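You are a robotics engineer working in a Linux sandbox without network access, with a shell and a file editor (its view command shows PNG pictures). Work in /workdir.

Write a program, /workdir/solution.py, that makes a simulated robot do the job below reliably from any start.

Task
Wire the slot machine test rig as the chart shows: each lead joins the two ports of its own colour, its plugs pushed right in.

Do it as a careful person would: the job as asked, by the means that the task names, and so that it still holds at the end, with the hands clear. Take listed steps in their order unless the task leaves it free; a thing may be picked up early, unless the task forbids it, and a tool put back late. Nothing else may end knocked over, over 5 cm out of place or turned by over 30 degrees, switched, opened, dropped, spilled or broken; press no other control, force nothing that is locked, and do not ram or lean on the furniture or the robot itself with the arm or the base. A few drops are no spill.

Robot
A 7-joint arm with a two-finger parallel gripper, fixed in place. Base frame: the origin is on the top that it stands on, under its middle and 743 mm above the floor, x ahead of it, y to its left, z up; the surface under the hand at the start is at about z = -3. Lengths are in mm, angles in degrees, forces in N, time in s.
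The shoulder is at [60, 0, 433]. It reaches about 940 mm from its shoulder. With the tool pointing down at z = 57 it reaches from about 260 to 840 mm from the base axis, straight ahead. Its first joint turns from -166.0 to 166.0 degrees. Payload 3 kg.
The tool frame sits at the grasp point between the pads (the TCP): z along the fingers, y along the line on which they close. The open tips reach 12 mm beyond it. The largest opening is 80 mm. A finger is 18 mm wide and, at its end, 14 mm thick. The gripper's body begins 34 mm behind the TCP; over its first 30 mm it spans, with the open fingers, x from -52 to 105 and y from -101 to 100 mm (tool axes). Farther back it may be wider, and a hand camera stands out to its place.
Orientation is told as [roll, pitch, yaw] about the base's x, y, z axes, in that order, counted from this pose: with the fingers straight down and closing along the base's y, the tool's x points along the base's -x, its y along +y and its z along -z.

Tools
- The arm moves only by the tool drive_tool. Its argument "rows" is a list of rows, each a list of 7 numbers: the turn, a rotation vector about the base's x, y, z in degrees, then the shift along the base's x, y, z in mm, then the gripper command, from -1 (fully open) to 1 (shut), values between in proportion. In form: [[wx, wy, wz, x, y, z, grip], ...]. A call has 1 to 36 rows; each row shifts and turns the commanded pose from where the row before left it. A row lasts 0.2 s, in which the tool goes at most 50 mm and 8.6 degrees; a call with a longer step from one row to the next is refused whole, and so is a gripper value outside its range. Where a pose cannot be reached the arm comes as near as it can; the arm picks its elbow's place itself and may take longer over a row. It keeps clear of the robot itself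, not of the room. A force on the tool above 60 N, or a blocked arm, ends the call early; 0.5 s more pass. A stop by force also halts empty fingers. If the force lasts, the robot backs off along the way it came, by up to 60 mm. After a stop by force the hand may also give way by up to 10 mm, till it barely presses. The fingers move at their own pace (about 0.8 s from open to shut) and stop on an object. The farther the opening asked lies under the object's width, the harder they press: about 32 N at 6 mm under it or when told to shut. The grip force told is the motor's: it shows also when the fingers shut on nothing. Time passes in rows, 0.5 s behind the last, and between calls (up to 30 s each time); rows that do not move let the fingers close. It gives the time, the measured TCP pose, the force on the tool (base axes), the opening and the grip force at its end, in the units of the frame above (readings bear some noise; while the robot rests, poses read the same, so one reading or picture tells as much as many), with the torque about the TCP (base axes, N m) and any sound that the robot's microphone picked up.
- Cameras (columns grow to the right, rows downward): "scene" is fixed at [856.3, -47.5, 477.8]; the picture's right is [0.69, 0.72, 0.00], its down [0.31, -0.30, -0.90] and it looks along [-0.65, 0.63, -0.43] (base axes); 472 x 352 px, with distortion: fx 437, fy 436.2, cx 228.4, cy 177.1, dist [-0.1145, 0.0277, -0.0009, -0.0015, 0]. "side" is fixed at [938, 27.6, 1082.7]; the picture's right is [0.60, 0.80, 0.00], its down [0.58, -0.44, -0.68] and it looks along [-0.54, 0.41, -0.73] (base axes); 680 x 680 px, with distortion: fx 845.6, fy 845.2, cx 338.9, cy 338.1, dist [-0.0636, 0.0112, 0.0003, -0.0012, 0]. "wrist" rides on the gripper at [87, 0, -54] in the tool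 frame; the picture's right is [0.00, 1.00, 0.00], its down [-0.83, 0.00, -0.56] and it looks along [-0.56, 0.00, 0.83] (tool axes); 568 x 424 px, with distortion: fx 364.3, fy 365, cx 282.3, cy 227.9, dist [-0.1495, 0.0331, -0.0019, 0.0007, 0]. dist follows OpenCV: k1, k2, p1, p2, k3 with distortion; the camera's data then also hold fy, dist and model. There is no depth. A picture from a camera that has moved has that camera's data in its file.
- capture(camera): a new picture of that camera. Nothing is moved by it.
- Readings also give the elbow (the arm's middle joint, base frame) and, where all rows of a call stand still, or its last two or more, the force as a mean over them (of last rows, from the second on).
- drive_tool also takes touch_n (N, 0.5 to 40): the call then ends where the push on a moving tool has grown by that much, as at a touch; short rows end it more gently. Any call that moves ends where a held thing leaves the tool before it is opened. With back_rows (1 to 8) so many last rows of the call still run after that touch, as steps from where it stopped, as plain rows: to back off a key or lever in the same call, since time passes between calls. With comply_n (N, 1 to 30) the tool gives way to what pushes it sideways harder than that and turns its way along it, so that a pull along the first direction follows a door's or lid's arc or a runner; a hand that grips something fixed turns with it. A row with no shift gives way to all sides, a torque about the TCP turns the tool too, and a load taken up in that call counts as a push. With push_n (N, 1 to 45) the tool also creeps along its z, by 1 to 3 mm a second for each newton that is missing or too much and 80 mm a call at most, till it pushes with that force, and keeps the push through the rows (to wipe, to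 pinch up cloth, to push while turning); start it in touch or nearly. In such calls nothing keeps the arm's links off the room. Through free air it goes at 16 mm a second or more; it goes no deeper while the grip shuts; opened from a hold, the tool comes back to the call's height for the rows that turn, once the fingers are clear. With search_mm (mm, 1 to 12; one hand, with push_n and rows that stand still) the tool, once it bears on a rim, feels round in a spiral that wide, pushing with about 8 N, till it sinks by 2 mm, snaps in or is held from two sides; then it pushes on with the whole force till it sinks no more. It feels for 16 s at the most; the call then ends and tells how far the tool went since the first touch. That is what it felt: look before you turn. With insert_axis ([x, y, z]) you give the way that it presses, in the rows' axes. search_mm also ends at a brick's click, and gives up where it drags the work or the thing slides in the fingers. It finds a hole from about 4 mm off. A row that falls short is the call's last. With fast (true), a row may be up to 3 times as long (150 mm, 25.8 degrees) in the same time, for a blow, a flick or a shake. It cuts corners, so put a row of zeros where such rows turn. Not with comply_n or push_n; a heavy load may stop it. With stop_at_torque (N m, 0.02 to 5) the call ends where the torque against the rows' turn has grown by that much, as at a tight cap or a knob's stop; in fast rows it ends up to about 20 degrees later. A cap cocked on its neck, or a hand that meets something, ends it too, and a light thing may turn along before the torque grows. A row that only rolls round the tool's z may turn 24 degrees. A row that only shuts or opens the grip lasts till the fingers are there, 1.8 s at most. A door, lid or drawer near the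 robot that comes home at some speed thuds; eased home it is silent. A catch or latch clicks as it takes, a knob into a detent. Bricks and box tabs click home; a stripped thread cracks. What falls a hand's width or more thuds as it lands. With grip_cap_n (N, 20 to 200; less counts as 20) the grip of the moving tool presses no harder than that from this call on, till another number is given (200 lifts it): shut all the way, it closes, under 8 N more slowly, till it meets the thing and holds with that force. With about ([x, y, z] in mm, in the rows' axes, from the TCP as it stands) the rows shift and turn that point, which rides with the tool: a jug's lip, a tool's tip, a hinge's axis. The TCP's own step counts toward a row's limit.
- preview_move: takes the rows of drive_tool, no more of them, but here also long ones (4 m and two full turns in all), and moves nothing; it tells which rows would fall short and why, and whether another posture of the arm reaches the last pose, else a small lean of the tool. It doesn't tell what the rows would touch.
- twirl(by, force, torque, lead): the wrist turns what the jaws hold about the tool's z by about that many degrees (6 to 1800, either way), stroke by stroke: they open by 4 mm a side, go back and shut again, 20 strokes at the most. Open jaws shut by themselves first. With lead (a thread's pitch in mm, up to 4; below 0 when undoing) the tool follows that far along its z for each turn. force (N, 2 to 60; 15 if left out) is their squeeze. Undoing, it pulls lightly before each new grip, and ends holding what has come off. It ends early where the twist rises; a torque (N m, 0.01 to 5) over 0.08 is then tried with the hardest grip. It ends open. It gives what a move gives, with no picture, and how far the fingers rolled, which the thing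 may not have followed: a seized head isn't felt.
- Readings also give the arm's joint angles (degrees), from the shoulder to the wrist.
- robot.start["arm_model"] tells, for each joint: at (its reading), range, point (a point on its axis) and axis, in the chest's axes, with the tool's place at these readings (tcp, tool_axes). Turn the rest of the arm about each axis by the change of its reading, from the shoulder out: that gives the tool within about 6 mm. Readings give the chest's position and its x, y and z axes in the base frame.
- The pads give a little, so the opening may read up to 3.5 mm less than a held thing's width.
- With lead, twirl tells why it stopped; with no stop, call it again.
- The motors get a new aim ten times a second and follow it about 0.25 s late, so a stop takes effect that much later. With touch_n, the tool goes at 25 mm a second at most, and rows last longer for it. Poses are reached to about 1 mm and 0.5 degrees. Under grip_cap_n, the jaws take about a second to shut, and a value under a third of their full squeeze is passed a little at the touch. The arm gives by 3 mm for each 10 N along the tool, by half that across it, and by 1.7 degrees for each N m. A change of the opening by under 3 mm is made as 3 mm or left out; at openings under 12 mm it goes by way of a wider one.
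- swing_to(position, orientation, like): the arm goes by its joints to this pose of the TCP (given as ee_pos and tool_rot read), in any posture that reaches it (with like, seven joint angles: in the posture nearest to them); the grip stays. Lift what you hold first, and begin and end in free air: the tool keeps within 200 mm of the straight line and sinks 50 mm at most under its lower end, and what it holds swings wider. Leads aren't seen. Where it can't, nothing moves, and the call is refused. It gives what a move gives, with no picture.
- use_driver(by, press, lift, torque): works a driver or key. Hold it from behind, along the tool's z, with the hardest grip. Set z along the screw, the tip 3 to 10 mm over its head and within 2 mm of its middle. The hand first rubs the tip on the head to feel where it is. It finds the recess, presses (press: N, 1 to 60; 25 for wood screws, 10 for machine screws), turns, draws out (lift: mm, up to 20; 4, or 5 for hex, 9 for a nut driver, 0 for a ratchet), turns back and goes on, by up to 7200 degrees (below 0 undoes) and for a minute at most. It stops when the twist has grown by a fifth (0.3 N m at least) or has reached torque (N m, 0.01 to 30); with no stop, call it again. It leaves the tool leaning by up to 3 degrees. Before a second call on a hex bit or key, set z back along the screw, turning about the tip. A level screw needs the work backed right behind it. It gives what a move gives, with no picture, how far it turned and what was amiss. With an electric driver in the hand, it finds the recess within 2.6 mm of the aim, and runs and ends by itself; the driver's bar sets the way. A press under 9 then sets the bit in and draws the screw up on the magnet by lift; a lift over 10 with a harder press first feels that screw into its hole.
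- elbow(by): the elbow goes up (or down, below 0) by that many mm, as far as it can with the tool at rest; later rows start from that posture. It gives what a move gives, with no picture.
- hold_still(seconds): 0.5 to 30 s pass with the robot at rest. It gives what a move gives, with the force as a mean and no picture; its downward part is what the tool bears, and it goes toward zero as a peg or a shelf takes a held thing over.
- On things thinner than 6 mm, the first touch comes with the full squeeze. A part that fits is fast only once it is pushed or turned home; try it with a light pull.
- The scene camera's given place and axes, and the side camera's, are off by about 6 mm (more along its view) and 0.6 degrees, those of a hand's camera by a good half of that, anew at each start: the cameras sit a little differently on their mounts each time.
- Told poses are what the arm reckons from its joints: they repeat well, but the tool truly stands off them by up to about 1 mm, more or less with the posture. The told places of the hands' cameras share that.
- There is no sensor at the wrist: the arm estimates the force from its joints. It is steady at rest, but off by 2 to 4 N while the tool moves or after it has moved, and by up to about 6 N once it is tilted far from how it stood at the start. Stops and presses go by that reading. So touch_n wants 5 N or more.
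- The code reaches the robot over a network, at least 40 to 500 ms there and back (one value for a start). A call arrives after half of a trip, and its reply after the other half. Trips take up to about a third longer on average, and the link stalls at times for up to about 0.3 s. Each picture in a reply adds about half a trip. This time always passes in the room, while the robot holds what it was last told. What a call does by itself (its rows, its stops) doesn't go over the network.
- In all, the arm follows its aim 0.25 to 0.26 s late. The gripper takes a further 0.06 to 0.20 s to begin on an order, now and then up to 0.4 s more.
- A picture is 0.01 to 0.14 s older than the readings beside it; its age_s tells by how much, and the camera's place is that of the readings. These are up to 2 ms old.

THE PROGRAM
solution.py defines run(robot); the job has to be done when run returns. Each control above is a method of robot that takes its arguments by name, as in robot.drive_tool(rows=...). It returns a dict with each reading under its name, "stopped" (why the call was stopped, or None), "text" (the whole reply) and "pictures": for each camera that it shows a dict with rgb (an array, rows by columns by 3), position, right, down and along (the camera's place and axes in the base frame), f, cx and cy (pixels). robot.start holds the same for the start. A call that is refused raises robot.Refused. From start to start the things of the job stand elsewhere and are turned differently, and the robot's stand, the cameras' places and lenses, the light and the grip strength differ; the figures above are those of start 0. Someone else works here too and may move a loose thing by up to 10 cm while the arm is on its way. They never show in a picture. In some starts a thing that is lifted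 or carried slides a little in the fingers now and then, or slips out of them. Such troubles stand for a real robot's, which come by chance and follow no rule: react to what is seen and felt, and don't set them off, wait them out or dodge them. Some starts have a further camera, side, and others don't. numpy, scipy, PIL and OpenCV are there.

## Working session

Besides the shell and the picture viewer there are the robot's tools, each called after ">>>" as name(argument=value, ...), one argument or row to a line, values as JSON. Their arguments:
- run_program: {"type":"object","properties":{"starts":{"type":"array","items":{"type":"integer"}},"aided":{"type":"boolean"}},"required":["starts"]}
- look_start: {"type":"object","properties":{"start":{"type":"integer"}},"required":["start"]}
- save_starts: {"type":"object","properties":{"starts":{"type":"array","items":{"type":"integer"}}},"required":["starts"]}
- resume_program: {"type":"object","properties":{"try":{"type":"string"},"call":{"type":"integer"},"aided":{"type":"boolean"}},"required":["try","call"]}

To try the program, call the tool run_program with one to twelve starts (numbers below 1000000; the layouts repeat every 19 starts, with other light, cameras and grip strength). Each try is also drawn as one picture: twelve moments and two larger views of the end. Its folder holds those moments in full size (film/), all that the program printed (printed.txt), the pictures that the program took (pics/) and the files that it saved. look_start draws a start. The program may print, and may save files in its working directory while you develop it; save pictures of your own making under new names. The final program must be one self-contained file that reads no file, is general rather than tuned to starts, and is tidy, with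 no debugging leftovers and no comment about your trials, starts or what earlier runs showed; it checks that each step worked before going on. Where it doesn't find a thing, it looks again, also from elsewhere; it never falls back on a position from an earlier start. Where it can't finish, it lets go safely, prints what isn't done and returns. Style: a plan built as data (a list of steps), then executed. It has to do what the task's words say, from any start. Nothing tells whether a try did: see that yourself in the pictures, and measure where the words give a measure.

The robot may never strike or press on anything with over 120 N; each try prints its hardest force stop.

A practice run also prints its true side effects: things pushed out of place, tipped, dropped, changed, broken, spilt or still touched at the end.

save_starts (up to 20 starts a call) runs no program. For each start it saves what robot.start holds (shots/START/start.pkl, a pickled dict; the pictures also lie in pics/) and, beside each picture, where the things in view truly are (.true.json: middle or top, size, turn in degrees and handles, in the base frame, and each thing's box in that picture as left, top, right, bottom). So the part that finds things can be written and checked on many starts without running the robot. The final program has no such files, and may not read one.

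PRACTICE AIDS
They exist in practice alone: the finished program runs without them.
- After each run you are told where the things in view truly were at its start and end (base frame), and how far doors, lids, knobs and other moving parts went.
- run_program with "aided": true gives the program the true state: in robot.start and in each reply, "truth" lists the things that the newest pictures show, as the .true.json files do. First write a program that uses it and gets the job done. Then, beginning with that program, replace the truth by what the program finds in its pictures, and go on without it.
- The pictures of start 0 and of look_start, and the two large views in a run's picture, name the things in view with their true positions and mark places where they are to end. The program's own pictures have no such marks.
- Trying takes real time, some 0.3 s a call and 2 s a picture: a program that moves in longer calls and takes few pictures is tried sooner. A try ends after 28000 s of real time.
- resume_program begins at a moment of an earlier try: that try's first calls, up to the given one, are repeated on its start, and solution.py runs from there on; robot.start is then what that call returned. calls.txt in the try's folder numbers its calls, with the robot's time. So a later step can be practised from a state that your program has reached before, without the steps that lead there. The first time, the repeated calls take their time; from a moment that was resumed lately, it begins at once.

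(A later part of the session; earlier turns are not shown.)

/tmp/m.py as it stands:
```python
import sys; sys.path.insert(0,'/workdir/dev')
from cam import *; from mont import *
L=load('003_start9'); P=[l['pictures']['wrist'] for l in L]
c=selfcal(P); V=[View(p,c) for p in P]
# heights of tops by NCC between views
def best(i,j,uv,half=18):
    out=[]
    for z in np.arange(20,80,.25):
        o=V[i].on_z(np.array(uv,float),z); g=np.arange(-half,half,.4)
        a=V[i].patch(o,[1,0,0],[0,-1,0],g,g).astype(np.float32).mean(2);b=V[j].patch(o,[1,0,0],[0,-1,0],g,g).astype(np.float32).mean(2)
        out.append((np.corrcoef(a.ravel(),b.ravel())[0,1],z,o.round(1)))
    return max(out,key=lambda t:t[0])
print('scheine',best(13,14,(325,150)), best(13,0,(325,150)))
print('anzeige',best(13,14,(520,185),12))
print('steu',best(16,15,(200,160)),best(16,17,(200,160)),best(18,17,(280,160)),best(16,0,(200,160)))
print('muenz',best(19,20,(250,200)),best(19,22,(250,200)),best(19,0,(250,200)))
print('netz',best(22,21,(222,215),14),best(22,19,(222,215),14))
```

>>> run_program(
  starts=[190003,190006,190007,190008,190009,190010,190011,190014,190015,190016,190018,190013],
)

```text
start 190003: the program ran to its end; ended at 672 s after 557 calls; force stops 0; side effects: none; picture: runs/047_start190003/film.png
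truly, at the start (base frame, mm): red lead middle [224.0, -477.0, -1.0]; red plug middle [336.0, -381.0, 4.0], turned 19.0 degrees; red plug middle [77.0, -369.0, 4.0], turned 16.0 degrees; yellow lead middle [233.0, -439.0, 0.0]; yellow plug middle [292.0, -369.0, 4.0], turned 1.0 degrees; yellow plug middle [157.0, -375.0, 4.0], turned 19.0 degrees; green lead middle [515.0, -475.0, 0.0]; green plug middle [447.0, -410.0, 4.0], turned 8.0 degrees; green plug middle [583.0, -404.0, 4.0], turned -11.0 degrees; blue lead middle [508.0, -507.0, 0.0]; blue plug middle [386.0, -377.0, 4.0], turned -13.0 degrees; blue plug middle [651.0, -446.0, 4.0], turned 6.0 degrees; wiring chart middle [588.0, -37.0, 130.0], turned -2.0 degrees
truly, at the end (base frame, mm): red lead middle [191.0, -370.0, 9.0]; red plug middle [368.0, -321.0, 27.0], turned -12.0 degrees; red plug middle [54.0, -255.0, 27.0], turned -12.0 degrees; yellow lead middle [243.0, -361.0, 23.0]; yellow plug middle [322.0, -310.0, 28.0], turned -12.0 degrees; yellow plug middle [191.0, -283.0, 28.0], turned -11.0 degrees; green lead middle [514.0, -418.0, 23.0]; green plug middle [462.0, -339.0, 27.0], turned -12.0 degrees; green plug middle [593.0, -367.0, 28.0], turned -12.0 degrees; blue lead middle [556.0, -450.0, 9.0]; blue plug middle [415.0, -332.0, 27.0], turned -12.0 degrees; blue plug middle [728.0, -398.0, 27.0], turned -14.0 degrees; wiring chart middle [588.0, -37.0, 130.0], turned -2.0 degrees
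truly, parts that move: white pizza box inner wall turns from 90 (shut) to 0 (open) degrees: 0 at the start, 0 to 0 on the way, 0 at the end
All eight plugs are in.

start 190006: the program ran to its end; ended at 441 s after 355 calls; force stops 0; side effects: none; picture: runs/047_start190006/film.png
truly, at the start (base frame, mm): red lead middle [518.0, 480.0, -7.0]; red plug middle [333.0, 444.0, -2.0], turned 128.0 degrees; red plug middle [588.0, 355.0, -2.0], turned 129.0 degrees; yellow lead middle [499.0, 422.0, -6.0]; yellow plug middle [414.0, 415.0, -2.0], turned 145.0 degrees; yellow plug middle [494.0, 327.0, -2.0], turned 138.0 degrees; green lead middle [142.0, 398.0, -6.0]; green plug middle [233.0, 365.0, -2.0], turned -142.0 degrees; green plug middle [67.0, 315.0, -2.0], turned 142.0 degrees; blue lead middle [94.0, 463.0, -7.0]; blue plug middle [243.0, 421.0, -2.0], turned 145.0 degrees; blue plug middle [-53.0, 350.0, -2.0], turned -166.0 degrees
truly, at the end (base frame, mm): red lead middle [468.0, 391.0, 2.0]; red plug middle [326.0, 290.0, 20.0], turned -173.0 degrees; red plug middle [645.0, 329.0, 22.0], turned -173.0 degrees; yellow lead middle [433.0, 367.0, 14.0]; yellow plug middle [374.0, 294.0, 21.0], turned -173.0 degrees; yellow plug middle [506.0, 310.0, 21.0], turned -173.0 degrees; green lead middle [160.0, 334.0, 12.0]; green plug middle [231.0, 277.0, 20.0], turned -173.0 degrees; green plug middle [99.0, 261.0, 21.0], turned -173.0 degrees; blue lead middle [101.0, 353.0, 1.0]; blue plug middle [279.0, 284.0, 20.0], turned -173.0 degrees; blue plug middle [-40.0, 245.0, 21.0], turned -173.0 degrees; wiring chart middle [433.0, -33.0, 123.0], turned -167.0 degrees
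truly, parts that move: white pizza box inner wall turns from 90 (shut) to 0 (open) degrees: 0 at the start, 0 to 0 on the way, 0 at the end
All eight plugs are in.

start 190007: the program ran to its end; ended at 478 s after 363 calls; force stops 0; side effects: none; picture: runs/047_start190007/film.png
truly, at the start (base frame, mm): red lead middle [280.0, -389.0, 0.0]; red plug middle [386.0, -281.0, 5.0], turned 27.0 degrees; red plug middle [79.0, -334.0, 5.0], turned 47.0 degrees; yellow lead middle [247.0, -366.0, 0.0]; yellow plug middle [312.0, -288.0, 5.0], turned -14.0 degrees; yellow plug middle [198.0, -308.0, 5.0], turned -10.0 degrees; green lead middle [617.0, -255.0, 0.0]; green plug middle [539.0, -243.0, 5.0], turned 32.0 degrees; green plug middle [593.0, -176.0, 5.0], turned 65.0 degrees; blue lead middle [607.0, -305.0, 0.0]; blue plug middle [484.0, -219.0, 5.0], turned -8.0 degrees; blue plug middle [746.0, -181.0, 5.0], turned -30.0 degrees; wiring chart middle [460.0, 128.0, 130.0], turned 13.0 degrees
truly, at the end (base frame, mm): red lead middle [241.0, -303.0, 10.0]; red plug middle [392.0, -199.0, 27.0], turned 7.0 degrees; red plug middle [73.0, -237.0, 28.0], turned 7.0 degrees; yellow lead middle [286.0, -276.0, 22.0]; yellow plug middle [344.0, -203.0, 28.0], turned 7.0 degrees; yellow plug middle [212.0, -219.0, 28.0], turned 7.0 degrees; green lead middle [560.0, -243.0, 22.0]; green plug middle [487.0, -186.0, 28.0], turned 7.0 degrees; green plug middle [619.0, -170.0, 28.0], turned 7.0 degrees; blue lead middle [612.0, -257.0, 9.0]; blue plug middle [439.0, -194.0, 27.0], turned 7.0 degrees; blue plug middle [758.0, -155.0, 28.0], turned 7.0 degrees; wiring chart middle [460.0, 128.0, 130.0], turned 13.0 degrees
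All eight plugs are in.

start 190008: the program ran to its end; ended at 506 s after 381 calls; force stops 0; side effects: none; picture: runs/047_start190008/film.png
truly, at the start (base frame, mm): red lead middle [201.0, -455.0, -3.0]; red plug middle [356.0, -399.0, 3.0], turned -3.0 degrees; red plug middle [61.0, -324.0, 3.0], turned 27.0 degrees; yellow lead middle [255.0, -468.0, -1.0]; yellow plug middle [313.0, -391.0, 3.0], turned -15.0 degrees; yellow plug middle [195.0, -406.0, 3.0], turned 10.0 degrees; green lead middle [497.0, -414.0, -1.0]; green plug middle [478.0, -322.0, 3.0], turned -25.0 degrees; green plug middle [587.0, -388.0, 3.0], turned -38.0 degrees; blue lead middle [509.0, -505.0, -3.0]; blue plug middle [380.0, -365.0, 3.0], turned 1.0 degrees; blue plug middle [661.0, -454.0, 3.0], turned -7.0 degrees; wiring chart middle [470.0, -49.0, 129.0], turned -6.0 degrees
truly, at the end (base frame, mm): red lead middle [206.0, -349.0, 7.0]; red plug middle [383.0, -294.0, 26.0], turned -9.0 degrees; red plug middle [65.0, -248.0, 26.0], turned -8.0 degrees; yellow lead middle [261.0, -341.0, 17.0]; yellow plug middle [336.0, -285.0, 26.0], turned -8.0 degrees; yellow plug middle [204.0, -266.0, 25.0], turned -8.0 degrees; green lead middle [535.0, -380.0, 20.0]; green plug middle [478.0, -306.0, 26.0], turned -8.0 degrees; green plug middle [610.0, -324.0, 26.0], turned -8.0 degrees; blue lead middle [579.0, -408.0, 8.0]; blue plug middle [430.0, -301.0, 26.0], turned -8.0 degrees; blue plug middle [748.0, -346.0, 26.0], turned -9.0 degrees; wiring chart middle [470.0, -49.0, 129.0], turned -6.0 degrees
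truly, parts that move: white pizza box inner wall turns from 90 (shut) to 0 (open) degrees: 0 at the start, 0 to 0 on the way, 0 at the end; white pizza box wall top turns from 90 (shut) to 0 (open) degrees: -0 at the start, -0 to -0 on the way, -0 at the end
All eight plugs are in.

start 190009: the program ran to its end; ended at 9 s after 2 calls; force stops 0; side effects: none; picture: runs/047_start190009/film.png
truly, at the start (base frame, mm): red lead middle [191.0, -471.0, -1.0]; red plug middle [341.0, -461.0, 6.0], turned -9.0 degrees; red plug middle [92.0, -298.0, 6.0], turned -6.0 degrees; yellow lead middle [209.0, -428.0, 1.0]; yellow plug middle [273.0, -407.0, 6.0], turned -20.0 degrees; yellow plug middle [221.0, -333.0, 6.0], turned -38.0 degrees; green lead middle [544.0, -494.0, 1.0]; green plug middle [510.0, -429.0, 6.0], turned -2.0 degrees; green plug middle [623.0, -435.0, 6.0], turned -63.0 degrees; blue lead middle [539.0, -529.0, 1.0]; blue plug middle [389.0, -397.0, 6.0], turned 18.0 degrees; blue plug middle [720.0, -488.0, 6.0], turned -27.0 degrees; wiring chart middle [407.0, -39.0, 131.0], turned -27.0 degrees
truly, at the end (base frame, mm): red lead middle [191.0, -471.0, -1.0]; red plug middle [341.0, -461.0, 6.0], turned -9.0 degrees; red plug middle [92.0, -298.0, 6.0], turned -6.0 degrees; yellow lead middle [209.0, -428.0, 1.0]; yellow plug middle [273.0, -407.0, 6.0], turned -20.0 degrees; yellow plug middle [221.0, -333.0, 6.0], turned -38.0 degrees; green lead middle [544.0, -494.0, 1.0]; green plug middle [510.0, -429.0, 6.0], turned -2.0 degrees; green plug middle [623.0, -435.0, 6.0], turned -63.0 degrees; blue lead middle [539.0, -529.0, 1.0]; blue plug middle [389.0, -397.0, 6.0], turned 18.0 degrees; blue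 plug middle [720.0, -488.0, 6.0], turned -27.0 degrees; wiring chart middle [407.0, -39.0, 131.0], turned -27.0 degrees
Not done: no lead is wired, since the rig was not found.

start 190010: the program ran to its end; ended at 773 s after 578 calls; force stops 0; side effects: none; picture: runs/047_start190010/film.png
truly, at the start (base frame, mm): red lead middle [294.0, -396.0, -5.0]; red plug middle [424.0, -296.0, 2.0], turned 15.0 degrees; red plug middle [117.0, -317.0, 2.0], turned 23.0 degrees; yellow lead middle [302.0, -297.0, -2.0]; yellow plug middle [388.0, -268.0, 2.0], turned -27.0 degrees; yellow plug middle [290.0, -213.0, 2.0], turned -43.0 degrees; green lead middle [693.0, -270.0, -2.0]; green plug middle [625.0, -206.0, 2.0], turned 19.0 degrees; green plug middle [728.0, -197.0, 2.0], turned 15.0 degrees; blue lead middle [664.0, -278.0, -2.0]; blue plug middle [527.0, -196.0, 2.0], turned -14.0 degrees; blue plug middle [819.0, -168.0, 2.0], turned -11.0 degrees; wiring chart middle [519.0, 129.0, 128.0], turned 8.0 degrees
truly, at the end (base frame, mm): red lead middle [324.0, -271.0, 7.0]; red plug middle [468.0, -159.0, 25.0], turned 10.0 degrees; red plug middle [152.0, -216.0, 25.0], turned 11.0 degrees; yellow lead middle [368.0, -242.0, 20.0]; yellow plug middle [421.0, -166.0, 25.0], turned 10.0 degrees; yellow plug middle [290.0, -189.0, 26.0], turned 10.0 degrees; green lead middle [639.0, -193.0, 19.0]; green plug middle [562.0, -140.0, 25.0], turned 11.0 degrees; green plug middle [693.0, -117.0, 25.0], turned 10.0 degrees; blue lead middle [691.0, -207.0, 7.0]; blue plug middle [515.0, -151.0, 25.0], turned 10.0 degrees; blue plug middle [831.0, -94.0, 25.0], turned 10.0 degrees; wiring chart middle [519.0, 129.0, 128.0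], turned 8.0 degrees
truly, parts that move: white pizza box inner wall turns from 90 (shut) to 0 (open) degrees: 0 at the start, 0 to 0 on the way, 0 at the end
All eight plugs are in.

start 190011: the program ran to its end; ended at 437 s after 363 calls; force stops 0; side effects: none; picture: runs/047_start190011/film.png
truly, at the start (base frame, mm): red lead middle [321.0, -408.0, -5.0]; red plug middle [447.0, -276.0, 0.0], turned 12.0 degrees; red plug middle [141.0, -361.0, 0.0], turned 25.0 degrees; yellow lead middle [314.0, -377.0, -4.0]; yellow plug middle [374.0, -333.0, 0.0], turned -11.0 degrees; yellow plug middle [268.0, -289.0, 0.0], turned 30.0 degrees; green lead middle [612.0, -324.0, -4.0]; green plug middle [575.0, -239.0, 0.0], turned -15.0 degrees; green plug middle [697.0, -281.0, 0.0], turned -28.0 degrees; blue lead middle [692.0, -378.0, -6.0]; blue plug middle [508.0, -335.0, 0.0], turned 48.0 degrees; blue plug middle [773.0, -244.0, 0.0], turned 31.0 degrees; wiring chart middle [514.0, 110.0, 125.0], turned 9.0 degrees
truly, at the end (base frame, mm): red lead middle [280.0, -306.0, 5.0]; red plug middle [435.0, -210.0, 23.0], turned 4.0 degrees; red plug middle [115.0, -232.0, 23.0], turned 4.0 degrees; yellow lead middle [327.0, -282.0, 14.0]; yellow plug middle [388.0, -212.0, 23.0], turned 4.0 degrees; yellow plug middle [255.0, -221.0, 23.0], turned 4.0 degrees; green lead middle [603.0, -263.0, 17.0]; green plug middle [532.0, -202.0, 23.0], turned 4.0 degrees; green plug middle [664.0, -193.0, 23.0], turned 4.0 degrees; blue lead middle [647.0, -281.0, 5.0]; blue plug middle [484.0, -207.0, 23.0], turned 4.0 degrees; blue plug middle [803.0, -185.0, 23.0], turned 4.0 degrees; wiring chart middle [514.0, 110.0, 125.0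], turned 9.0 degrees
truly, parts that move: white pizza box inner wall turns from 90 (shut) to 0 (open) degrees: 0 at the start, 0 to 0 on the way, 0 at the end
All eight plugs are in.

start 190014: the program ran to its end; ended at 531 s after 420 calls; force stops 0; side effects: none; picture: runs/047_start190014/film.png
truly, at the start (base frame, mm): red lead middle [461.0, 210.0, -7.0]; red plug middle [389.0, 376.0, 3.0], turned 79.0 degrees; red plug middle [348.0, 63.0, 3.0], turned 92.0 degrees; yellow lead middle [381.0, 271.0, -2.0]; yellow plug middle [324.0, 302.0, 3.0], turned 132.0 degrees; yellow plug middle [317.0, 240.0, 3.0], turned 54.0 degrees; green lead middle [431.0, 630.0, -2.0]; green plug middle [406.0, 533.0, 3.0], turned 141.0 degrees; green plug middle [346.0, 644.0, 3.0], turned 121.0 degrees; blue lead middle [441.0, 525.0, -1.0]; blue plug middle [321.0, 413.0, 3.0], turned 36.0 degrees; blue plug middle [397.0, 723.0, 3.0], turned 34.0 degrees; salami baguette middle [288.0, -178.0, 18.0], turned 90.0 degrees; serving board middle [244.0, -175.0, 1.0], turned 85.0 degrees; courgette baguette middle [197.0, -171.0, 18.0], turned 82.0 degrees
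truly, at the end (base frame, mm): red lead middle [343.0, 228.0, 7.0]; red plug middle [272.0, 396.0, 25.0], turned 85.0 degrees; red plug middle [245.0, 76.0, 26.0], turned 86.0 degrees; yellow lead middle [326.0, 276.0, 18.0]; yellow plug middle [266.0, 349.0, 25.0], turned 85.0 degrees; yellow plug middle [255.0, 216.0, 26.0], turned 85.0 degrees; green lead middle [349.0, 553.0, 19.0]; green plug middle [278.0, 492.0, 25.0], turned 86.0 degrees; green plug middle [289.0, 624.0, 26.0], turned 85.0 degrees; blue lead middle [383.0, 609.0, 8.0]; blue plug middle [276.0, 444.0, 25.0], turned 85.0 degrees; blue plug middle [303.0, 763.0, 25.0], turned 83.0 degrees; wiring chart middle [16.0, 554.0, 128.0], turned 85.0 degrees
truly, parts that move: white pizza box inner wall turns from 90 (shut) to 0 (open) degrees: 0 at the start, 0 to 0 on the way, 0 at the end
All eight plugs are in.

start 190015: the program ran to its end; ended at 564 s after 395 calls; force stops 0; side effects: none; picture: runs/047_start190015/film.png
truly, at the start (base frame, mm): red lead middle [264.0, -432.0, -4.0]; red plug middle [379.0, -358.0, 0.0], turned 44.0 degrees; red plug middle [57.0, -362.0, 0.0], turned 51.0 degrees; yellow lead middle [200.0, -374.0, -4.0]; yellow plug middle [249.0, -300.0, 0.0], turned -2.0 degrees; yellow plug middle [169.0, -308.0, 0.0], turned -19.0 degrees; green lead middle [578.0, -402.0, -4.0]; green plug middle [504.0, -319.0, 0.0], turned 29.0 degrees; green plug middle [664.0, -361.0, 0.0], turned -31.0 degrees; blue lead middle [616.0, -400.0, -3.0]; blue plug middle [451.0, -295.0, 0.0], turned 9.0 degrees; blue plug middle [791.0, -334.0, 0.0], turned -11.0 degrees; wiring chart middle [527.0, 81.0, 126.0], turned 6.0 degrees
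truly, at the end (base frame, mm): red lead middle [240.0, -338.0, 5.0]; red plug middle [407.0, -257.0, 23.0], turned -2.0 degrees; red plug middle [86.0, -247.0, 23.0], turned -2.0 degrees; yellow lead middle [291.0, -318.0, 17.0]; yellow plug middle [359.0, -254.0, 23.0], turned -2.0 degrees; yellow plug middle [226.0, -250.0, 23.0], turned -2.0 degrees; green lead middle [568.0, -327.0, 17.0]; green plug middle [503.0, -259.0, 23.0], turned -2.0 degrees; green plug middle [636.0, -263.0, 23.0], turned -2.0 degrees; blue lead middle [611.0, -350.0, 5.0]; blue plug middle [455.0, -259.0, 23.0], turned -2.0 degrees; blue plug middle [776.0, -269.0, 23.0], turned -2.0 degrees; wiring chart middle [527.0, 81.0, 126.0], turned 6.0 degrees
truly, parts that move: white pizza box inner wall turns from 90 (shut) to 0 (open) degrees: 0 at the start, 0 to 0 on the way, 0 at the end
All eight plugs are in.

start 190016: the program ran to its end; ended at 680 s after 434 calls; force stops 0; side effects: none; picture: runs/047_start190016/film.png
truly, at the start (base frame, mm): red lead middle [214.0, -479.0, -17.0]; red plug middle [408.0, -432.0, 1.0], turned -37.0 degrees; red plug middle [85.0, -366.0, 1.0], turned -19.0 degrees; yellow lead middle [253.0, -406.0, -3.0]; yellow plug middle [340.0, -397.0, 1.0], turned -47.0 degrees; yellow plug middle [274.0, -324.0, 1.0], turned -53.0 degrees; green lead middle [564.0, -422.0, -3.0]; green plug middle [511.0, -346.0, 1.0], turned -4.0 degrees; green plug middle [639.0, -364.0, 1.0], turned -17.0 degrees; blue lead middle [560.0, -379.0, 0.0]; blue plug middle [400.0, -292.0, 1.0], turned 6.0 degrees; blue plug middle [712.0, -311.0, 1.0], turned 14.0 degrees
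truly, at the end (base frame, mm): red lead middle [262.0, -344.0, 6.0]; red plug middle [424.0, -263.0, 24.0], turned -2.0 degrees; red plug middle [103.0, -252.0, 24.0], turned -2.0 degrees; yellow lead middle [307.0, -323.0, 19.0]; yellow plug middle [376.0, -260.0, 24.0], turned -2.0 degrees; yellow plug middle [243.0, -255.0, 24.0], turned -2.0 degrees; green lead middle [584.0, -333.0, 18.0]; green plug middle [520.0, -265.0, 24.0], turned -2.0 degrees; green plug middle [652.0, -270.0, 24.0], turned -3.0 degrees; blue lead middle [627.0, -327.0, 8.0]; blue plug middle [472.0, -265.0, 24.0], turned -2.0 degrees; blue plug middle [793.0, -277.0, 24.0], turned -2.0 degrees; wiring chart middle [468.0, 50.0, 127.0], turned -13.0 degrees
truly, parts that move: white pizza box left front ear turns from 90 (shut) to 0 (open) degrees: -0 at the start, -0 to -0 on the way, -0 at the end
All eight plugs are in.

start 190018: the program ran to its end; ended at 1788 s after 1160 calls; force stops 0; side effects: none; picture: runs/047_start190018/film.png
truly, at the start (base frame, mm): red lead middle [261.0, -409.0, -4.0]; red plug middle [397.0, -342.0, 1.0], turned 11.0 degrees; red plug middle [97.0, -287.0, 1.0], turned 35.0 degrees; yellow lead middle [341.0, -442.0, 0.0]; yellow plug middle [384.0, -376.0, 2.0], turned 11.0 degrees; yellow plug middle [289.0, -368.0, 1.0], turned 4.0 degrees; green lead middle [622.0, -414.0, -3.0]; green plug middle [524.0, -384.0, 1.0], turned 39.0 degrees; green plug middle [702.0, -331.0, 1.0], turned -30.0 degrees; blue lead middle [549.0, -464.0, -4.0]; blue plug middle [502.0, -326.0, 1.0], turned -52.0 degrees; blue plug middle [727.0, -444.0, 1.0], turned -50.0 degrees
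truly, at the end (base frame, mm): red lead middle [257.0, -348.0, 5.0]; red plug middle [429.0, -278.0, 24.0], turned -5.0 degrees; red plug middle [109.0, -252.0, 24.0], turned -5.0 degrees; yellow lead middle [309.0, -333.0, 18.0]; yellow plug middle [381.0, -273.0, 24.0], turned -5.0 degrees; yellow plug middle [249.0, -262.0, 24.0], turned -5.0 degrees; green lead middle [585.0, -356.0, 17.0]; green plug middle [525.0, -285.0, 24.0], turned -4.0 degrees; green plug middle [657.0, -296.0, 24.0], turned -5.0 degrees; blue lead middle [611.0, -365.0, 8.0]; blue plug middle [477.0, -283.0, 22.0], turned 176.0 degrees; blue plug middle [795.0, -310.0, 23.0], turned -9.0 degrees; wiring chart middle [602.0, -5.0, 126.0], turned 6.0 degrees
truly, parts that move: white pizza box inner wall turns from 90 (shut) to 0 (open) degrees: 0 at the start, 0 to 0 on the way, 0 at the end
All eight plugs are in.

start 190013: the program ran to its end; ended at 1470 s after 1503 calls; force stops 0; side effects: none; picture: runs/047_start190013/film.png
truly, at the start (base frame, mm): red lead middle [449.0, 291.0, -3.0]; red plug middle [308.0, 393.0, 3.0], turned 101.0 degrees; red plug middle [386.0, 137.0, 3.0], turned 120.0 degrees; yellow lead middle [391.0, 298.0, -1.0]; yellow plug middle [317.0, 337.0, 3.0], turned 99.0 degrees; yellow plug middle [326.0, 271.0, 3.0], turned 69.0 degrees; green lead middle [418.0, 543.0, -1.0]; green plug middle [344.0, 528.0, 3.0], turned 43.0 degrees; green plug middle [378.0, 631.0, 3.0], turned 60.0 degrees; blue lead middle [474.0, 514.0, -3.0]; blue plug middle [305.0, 449.0, 3.0], turned 47.0 degrees; blue plug middle [481.0, 687.0, 3.0], turned 50.0 degrees
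truly, at the end (base frame, mm): red lead middle [338.0, 238.0, 7.0]; red plug middle [284.0, 414.0, 25.0], turned 81.0 degrees; red plug middle [232.0, 97.0, 27.0], turned 81.0 degrees; yellow lead middle [329.0, 291.0, 21.0]; yellow plug middle [274.0, 367.0, 26.0], turned 81.0 degrees; yellow plug middle [253.0, 236.0, 26.0], turned 81.0 degrees; green lead middle [374.0, 566.0, 20.0]; green plug middle [298.0, 509.0, 26.0], turned 81.0 degrees; green plug middle [319.0, 640.0, 26.0], turned 81.0 degrees; blue lead middle [475.0, 544.0, 2.0]; blue plug middle [293.0, 461.0, 27.0], turned 81.0 degrees; blue plug middle [496.0, 716.0, 3.0], turned 51.0 degrees; wiring chart middle [-33.0, 463.0, 128.0], turned 90.0 degrees
truly, parts that move: white pizza box inner wall turns from 90 (shut) to 0 (open) degrees: 0 at the start, 0 to 0 on the way, 0 at the end
Not done: the blue plug at the unit; the plug cannot be reached
```

```bash
cd /workdir; ls runs/047_start190009 runs/047_start190009/pics; cat runs/047_start190009/calls.txt; ls runs/047_start190018/pics | wc -l; ls runs/047_start190018/pics | tail -5; ls runs/047_start190013/pics | wc -l; cat dev/m.py
```

```text
runs/047_start190009:
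calls.txt
film
film.png
pics
printed.txt
solution.py

runs/047_start190009/pics:
000_scene.json
000_scene.png
000_side.json
000_side.png
000_wrist.json
000_wrist.png
1 5.9 s drive_tool
2 9.0 s drive_tool
444
990_wrist.png
994_wrist.json
994_wrist.png
997_wrist.json
997_wrist.png
304
import sys,cv2,numpy as np
ims=[cv2.resize(cv2.imread(p),(568,424)) for p in sys.argv[1:]]
c=min(len(ims),2 if len(ims)<5 else 3)
while len(ims)%c: ims.append(ims[0]*0)
cv2.imwrite('/tmp/a.png',np.vstack([np.hstack(ims[i:i+c]) for i in range(0,len(ims),c)]))
```

View /workdir/runs/047_start190009/film.png

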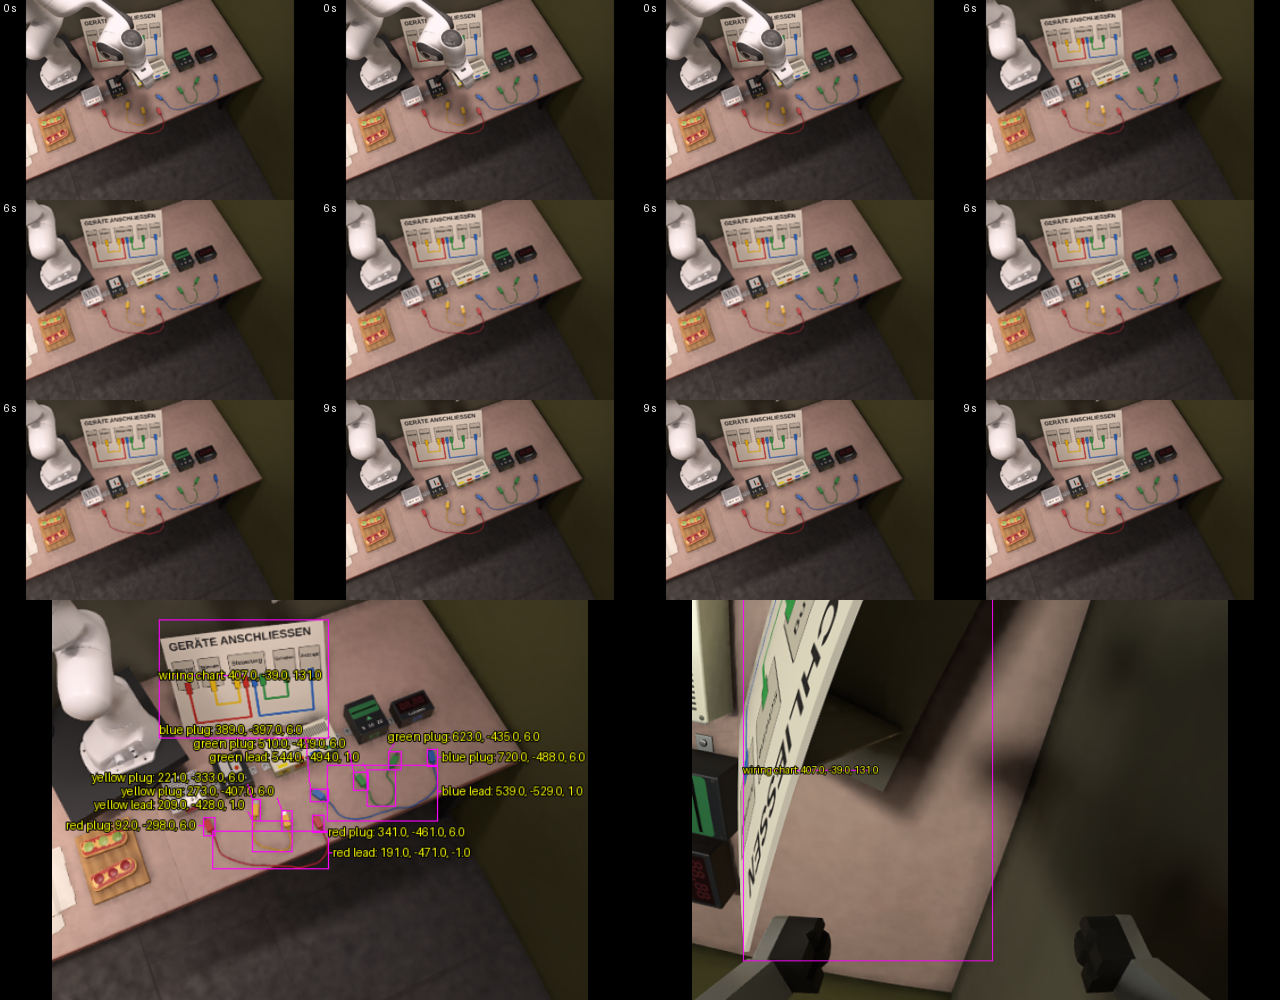

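>>> save_starts(
  starts=[190009],
)

```text
shots/190009: start.pkl, pics/000_scene.true.json, pics/000_wrist.true.json, pics/000_side.true.json
```

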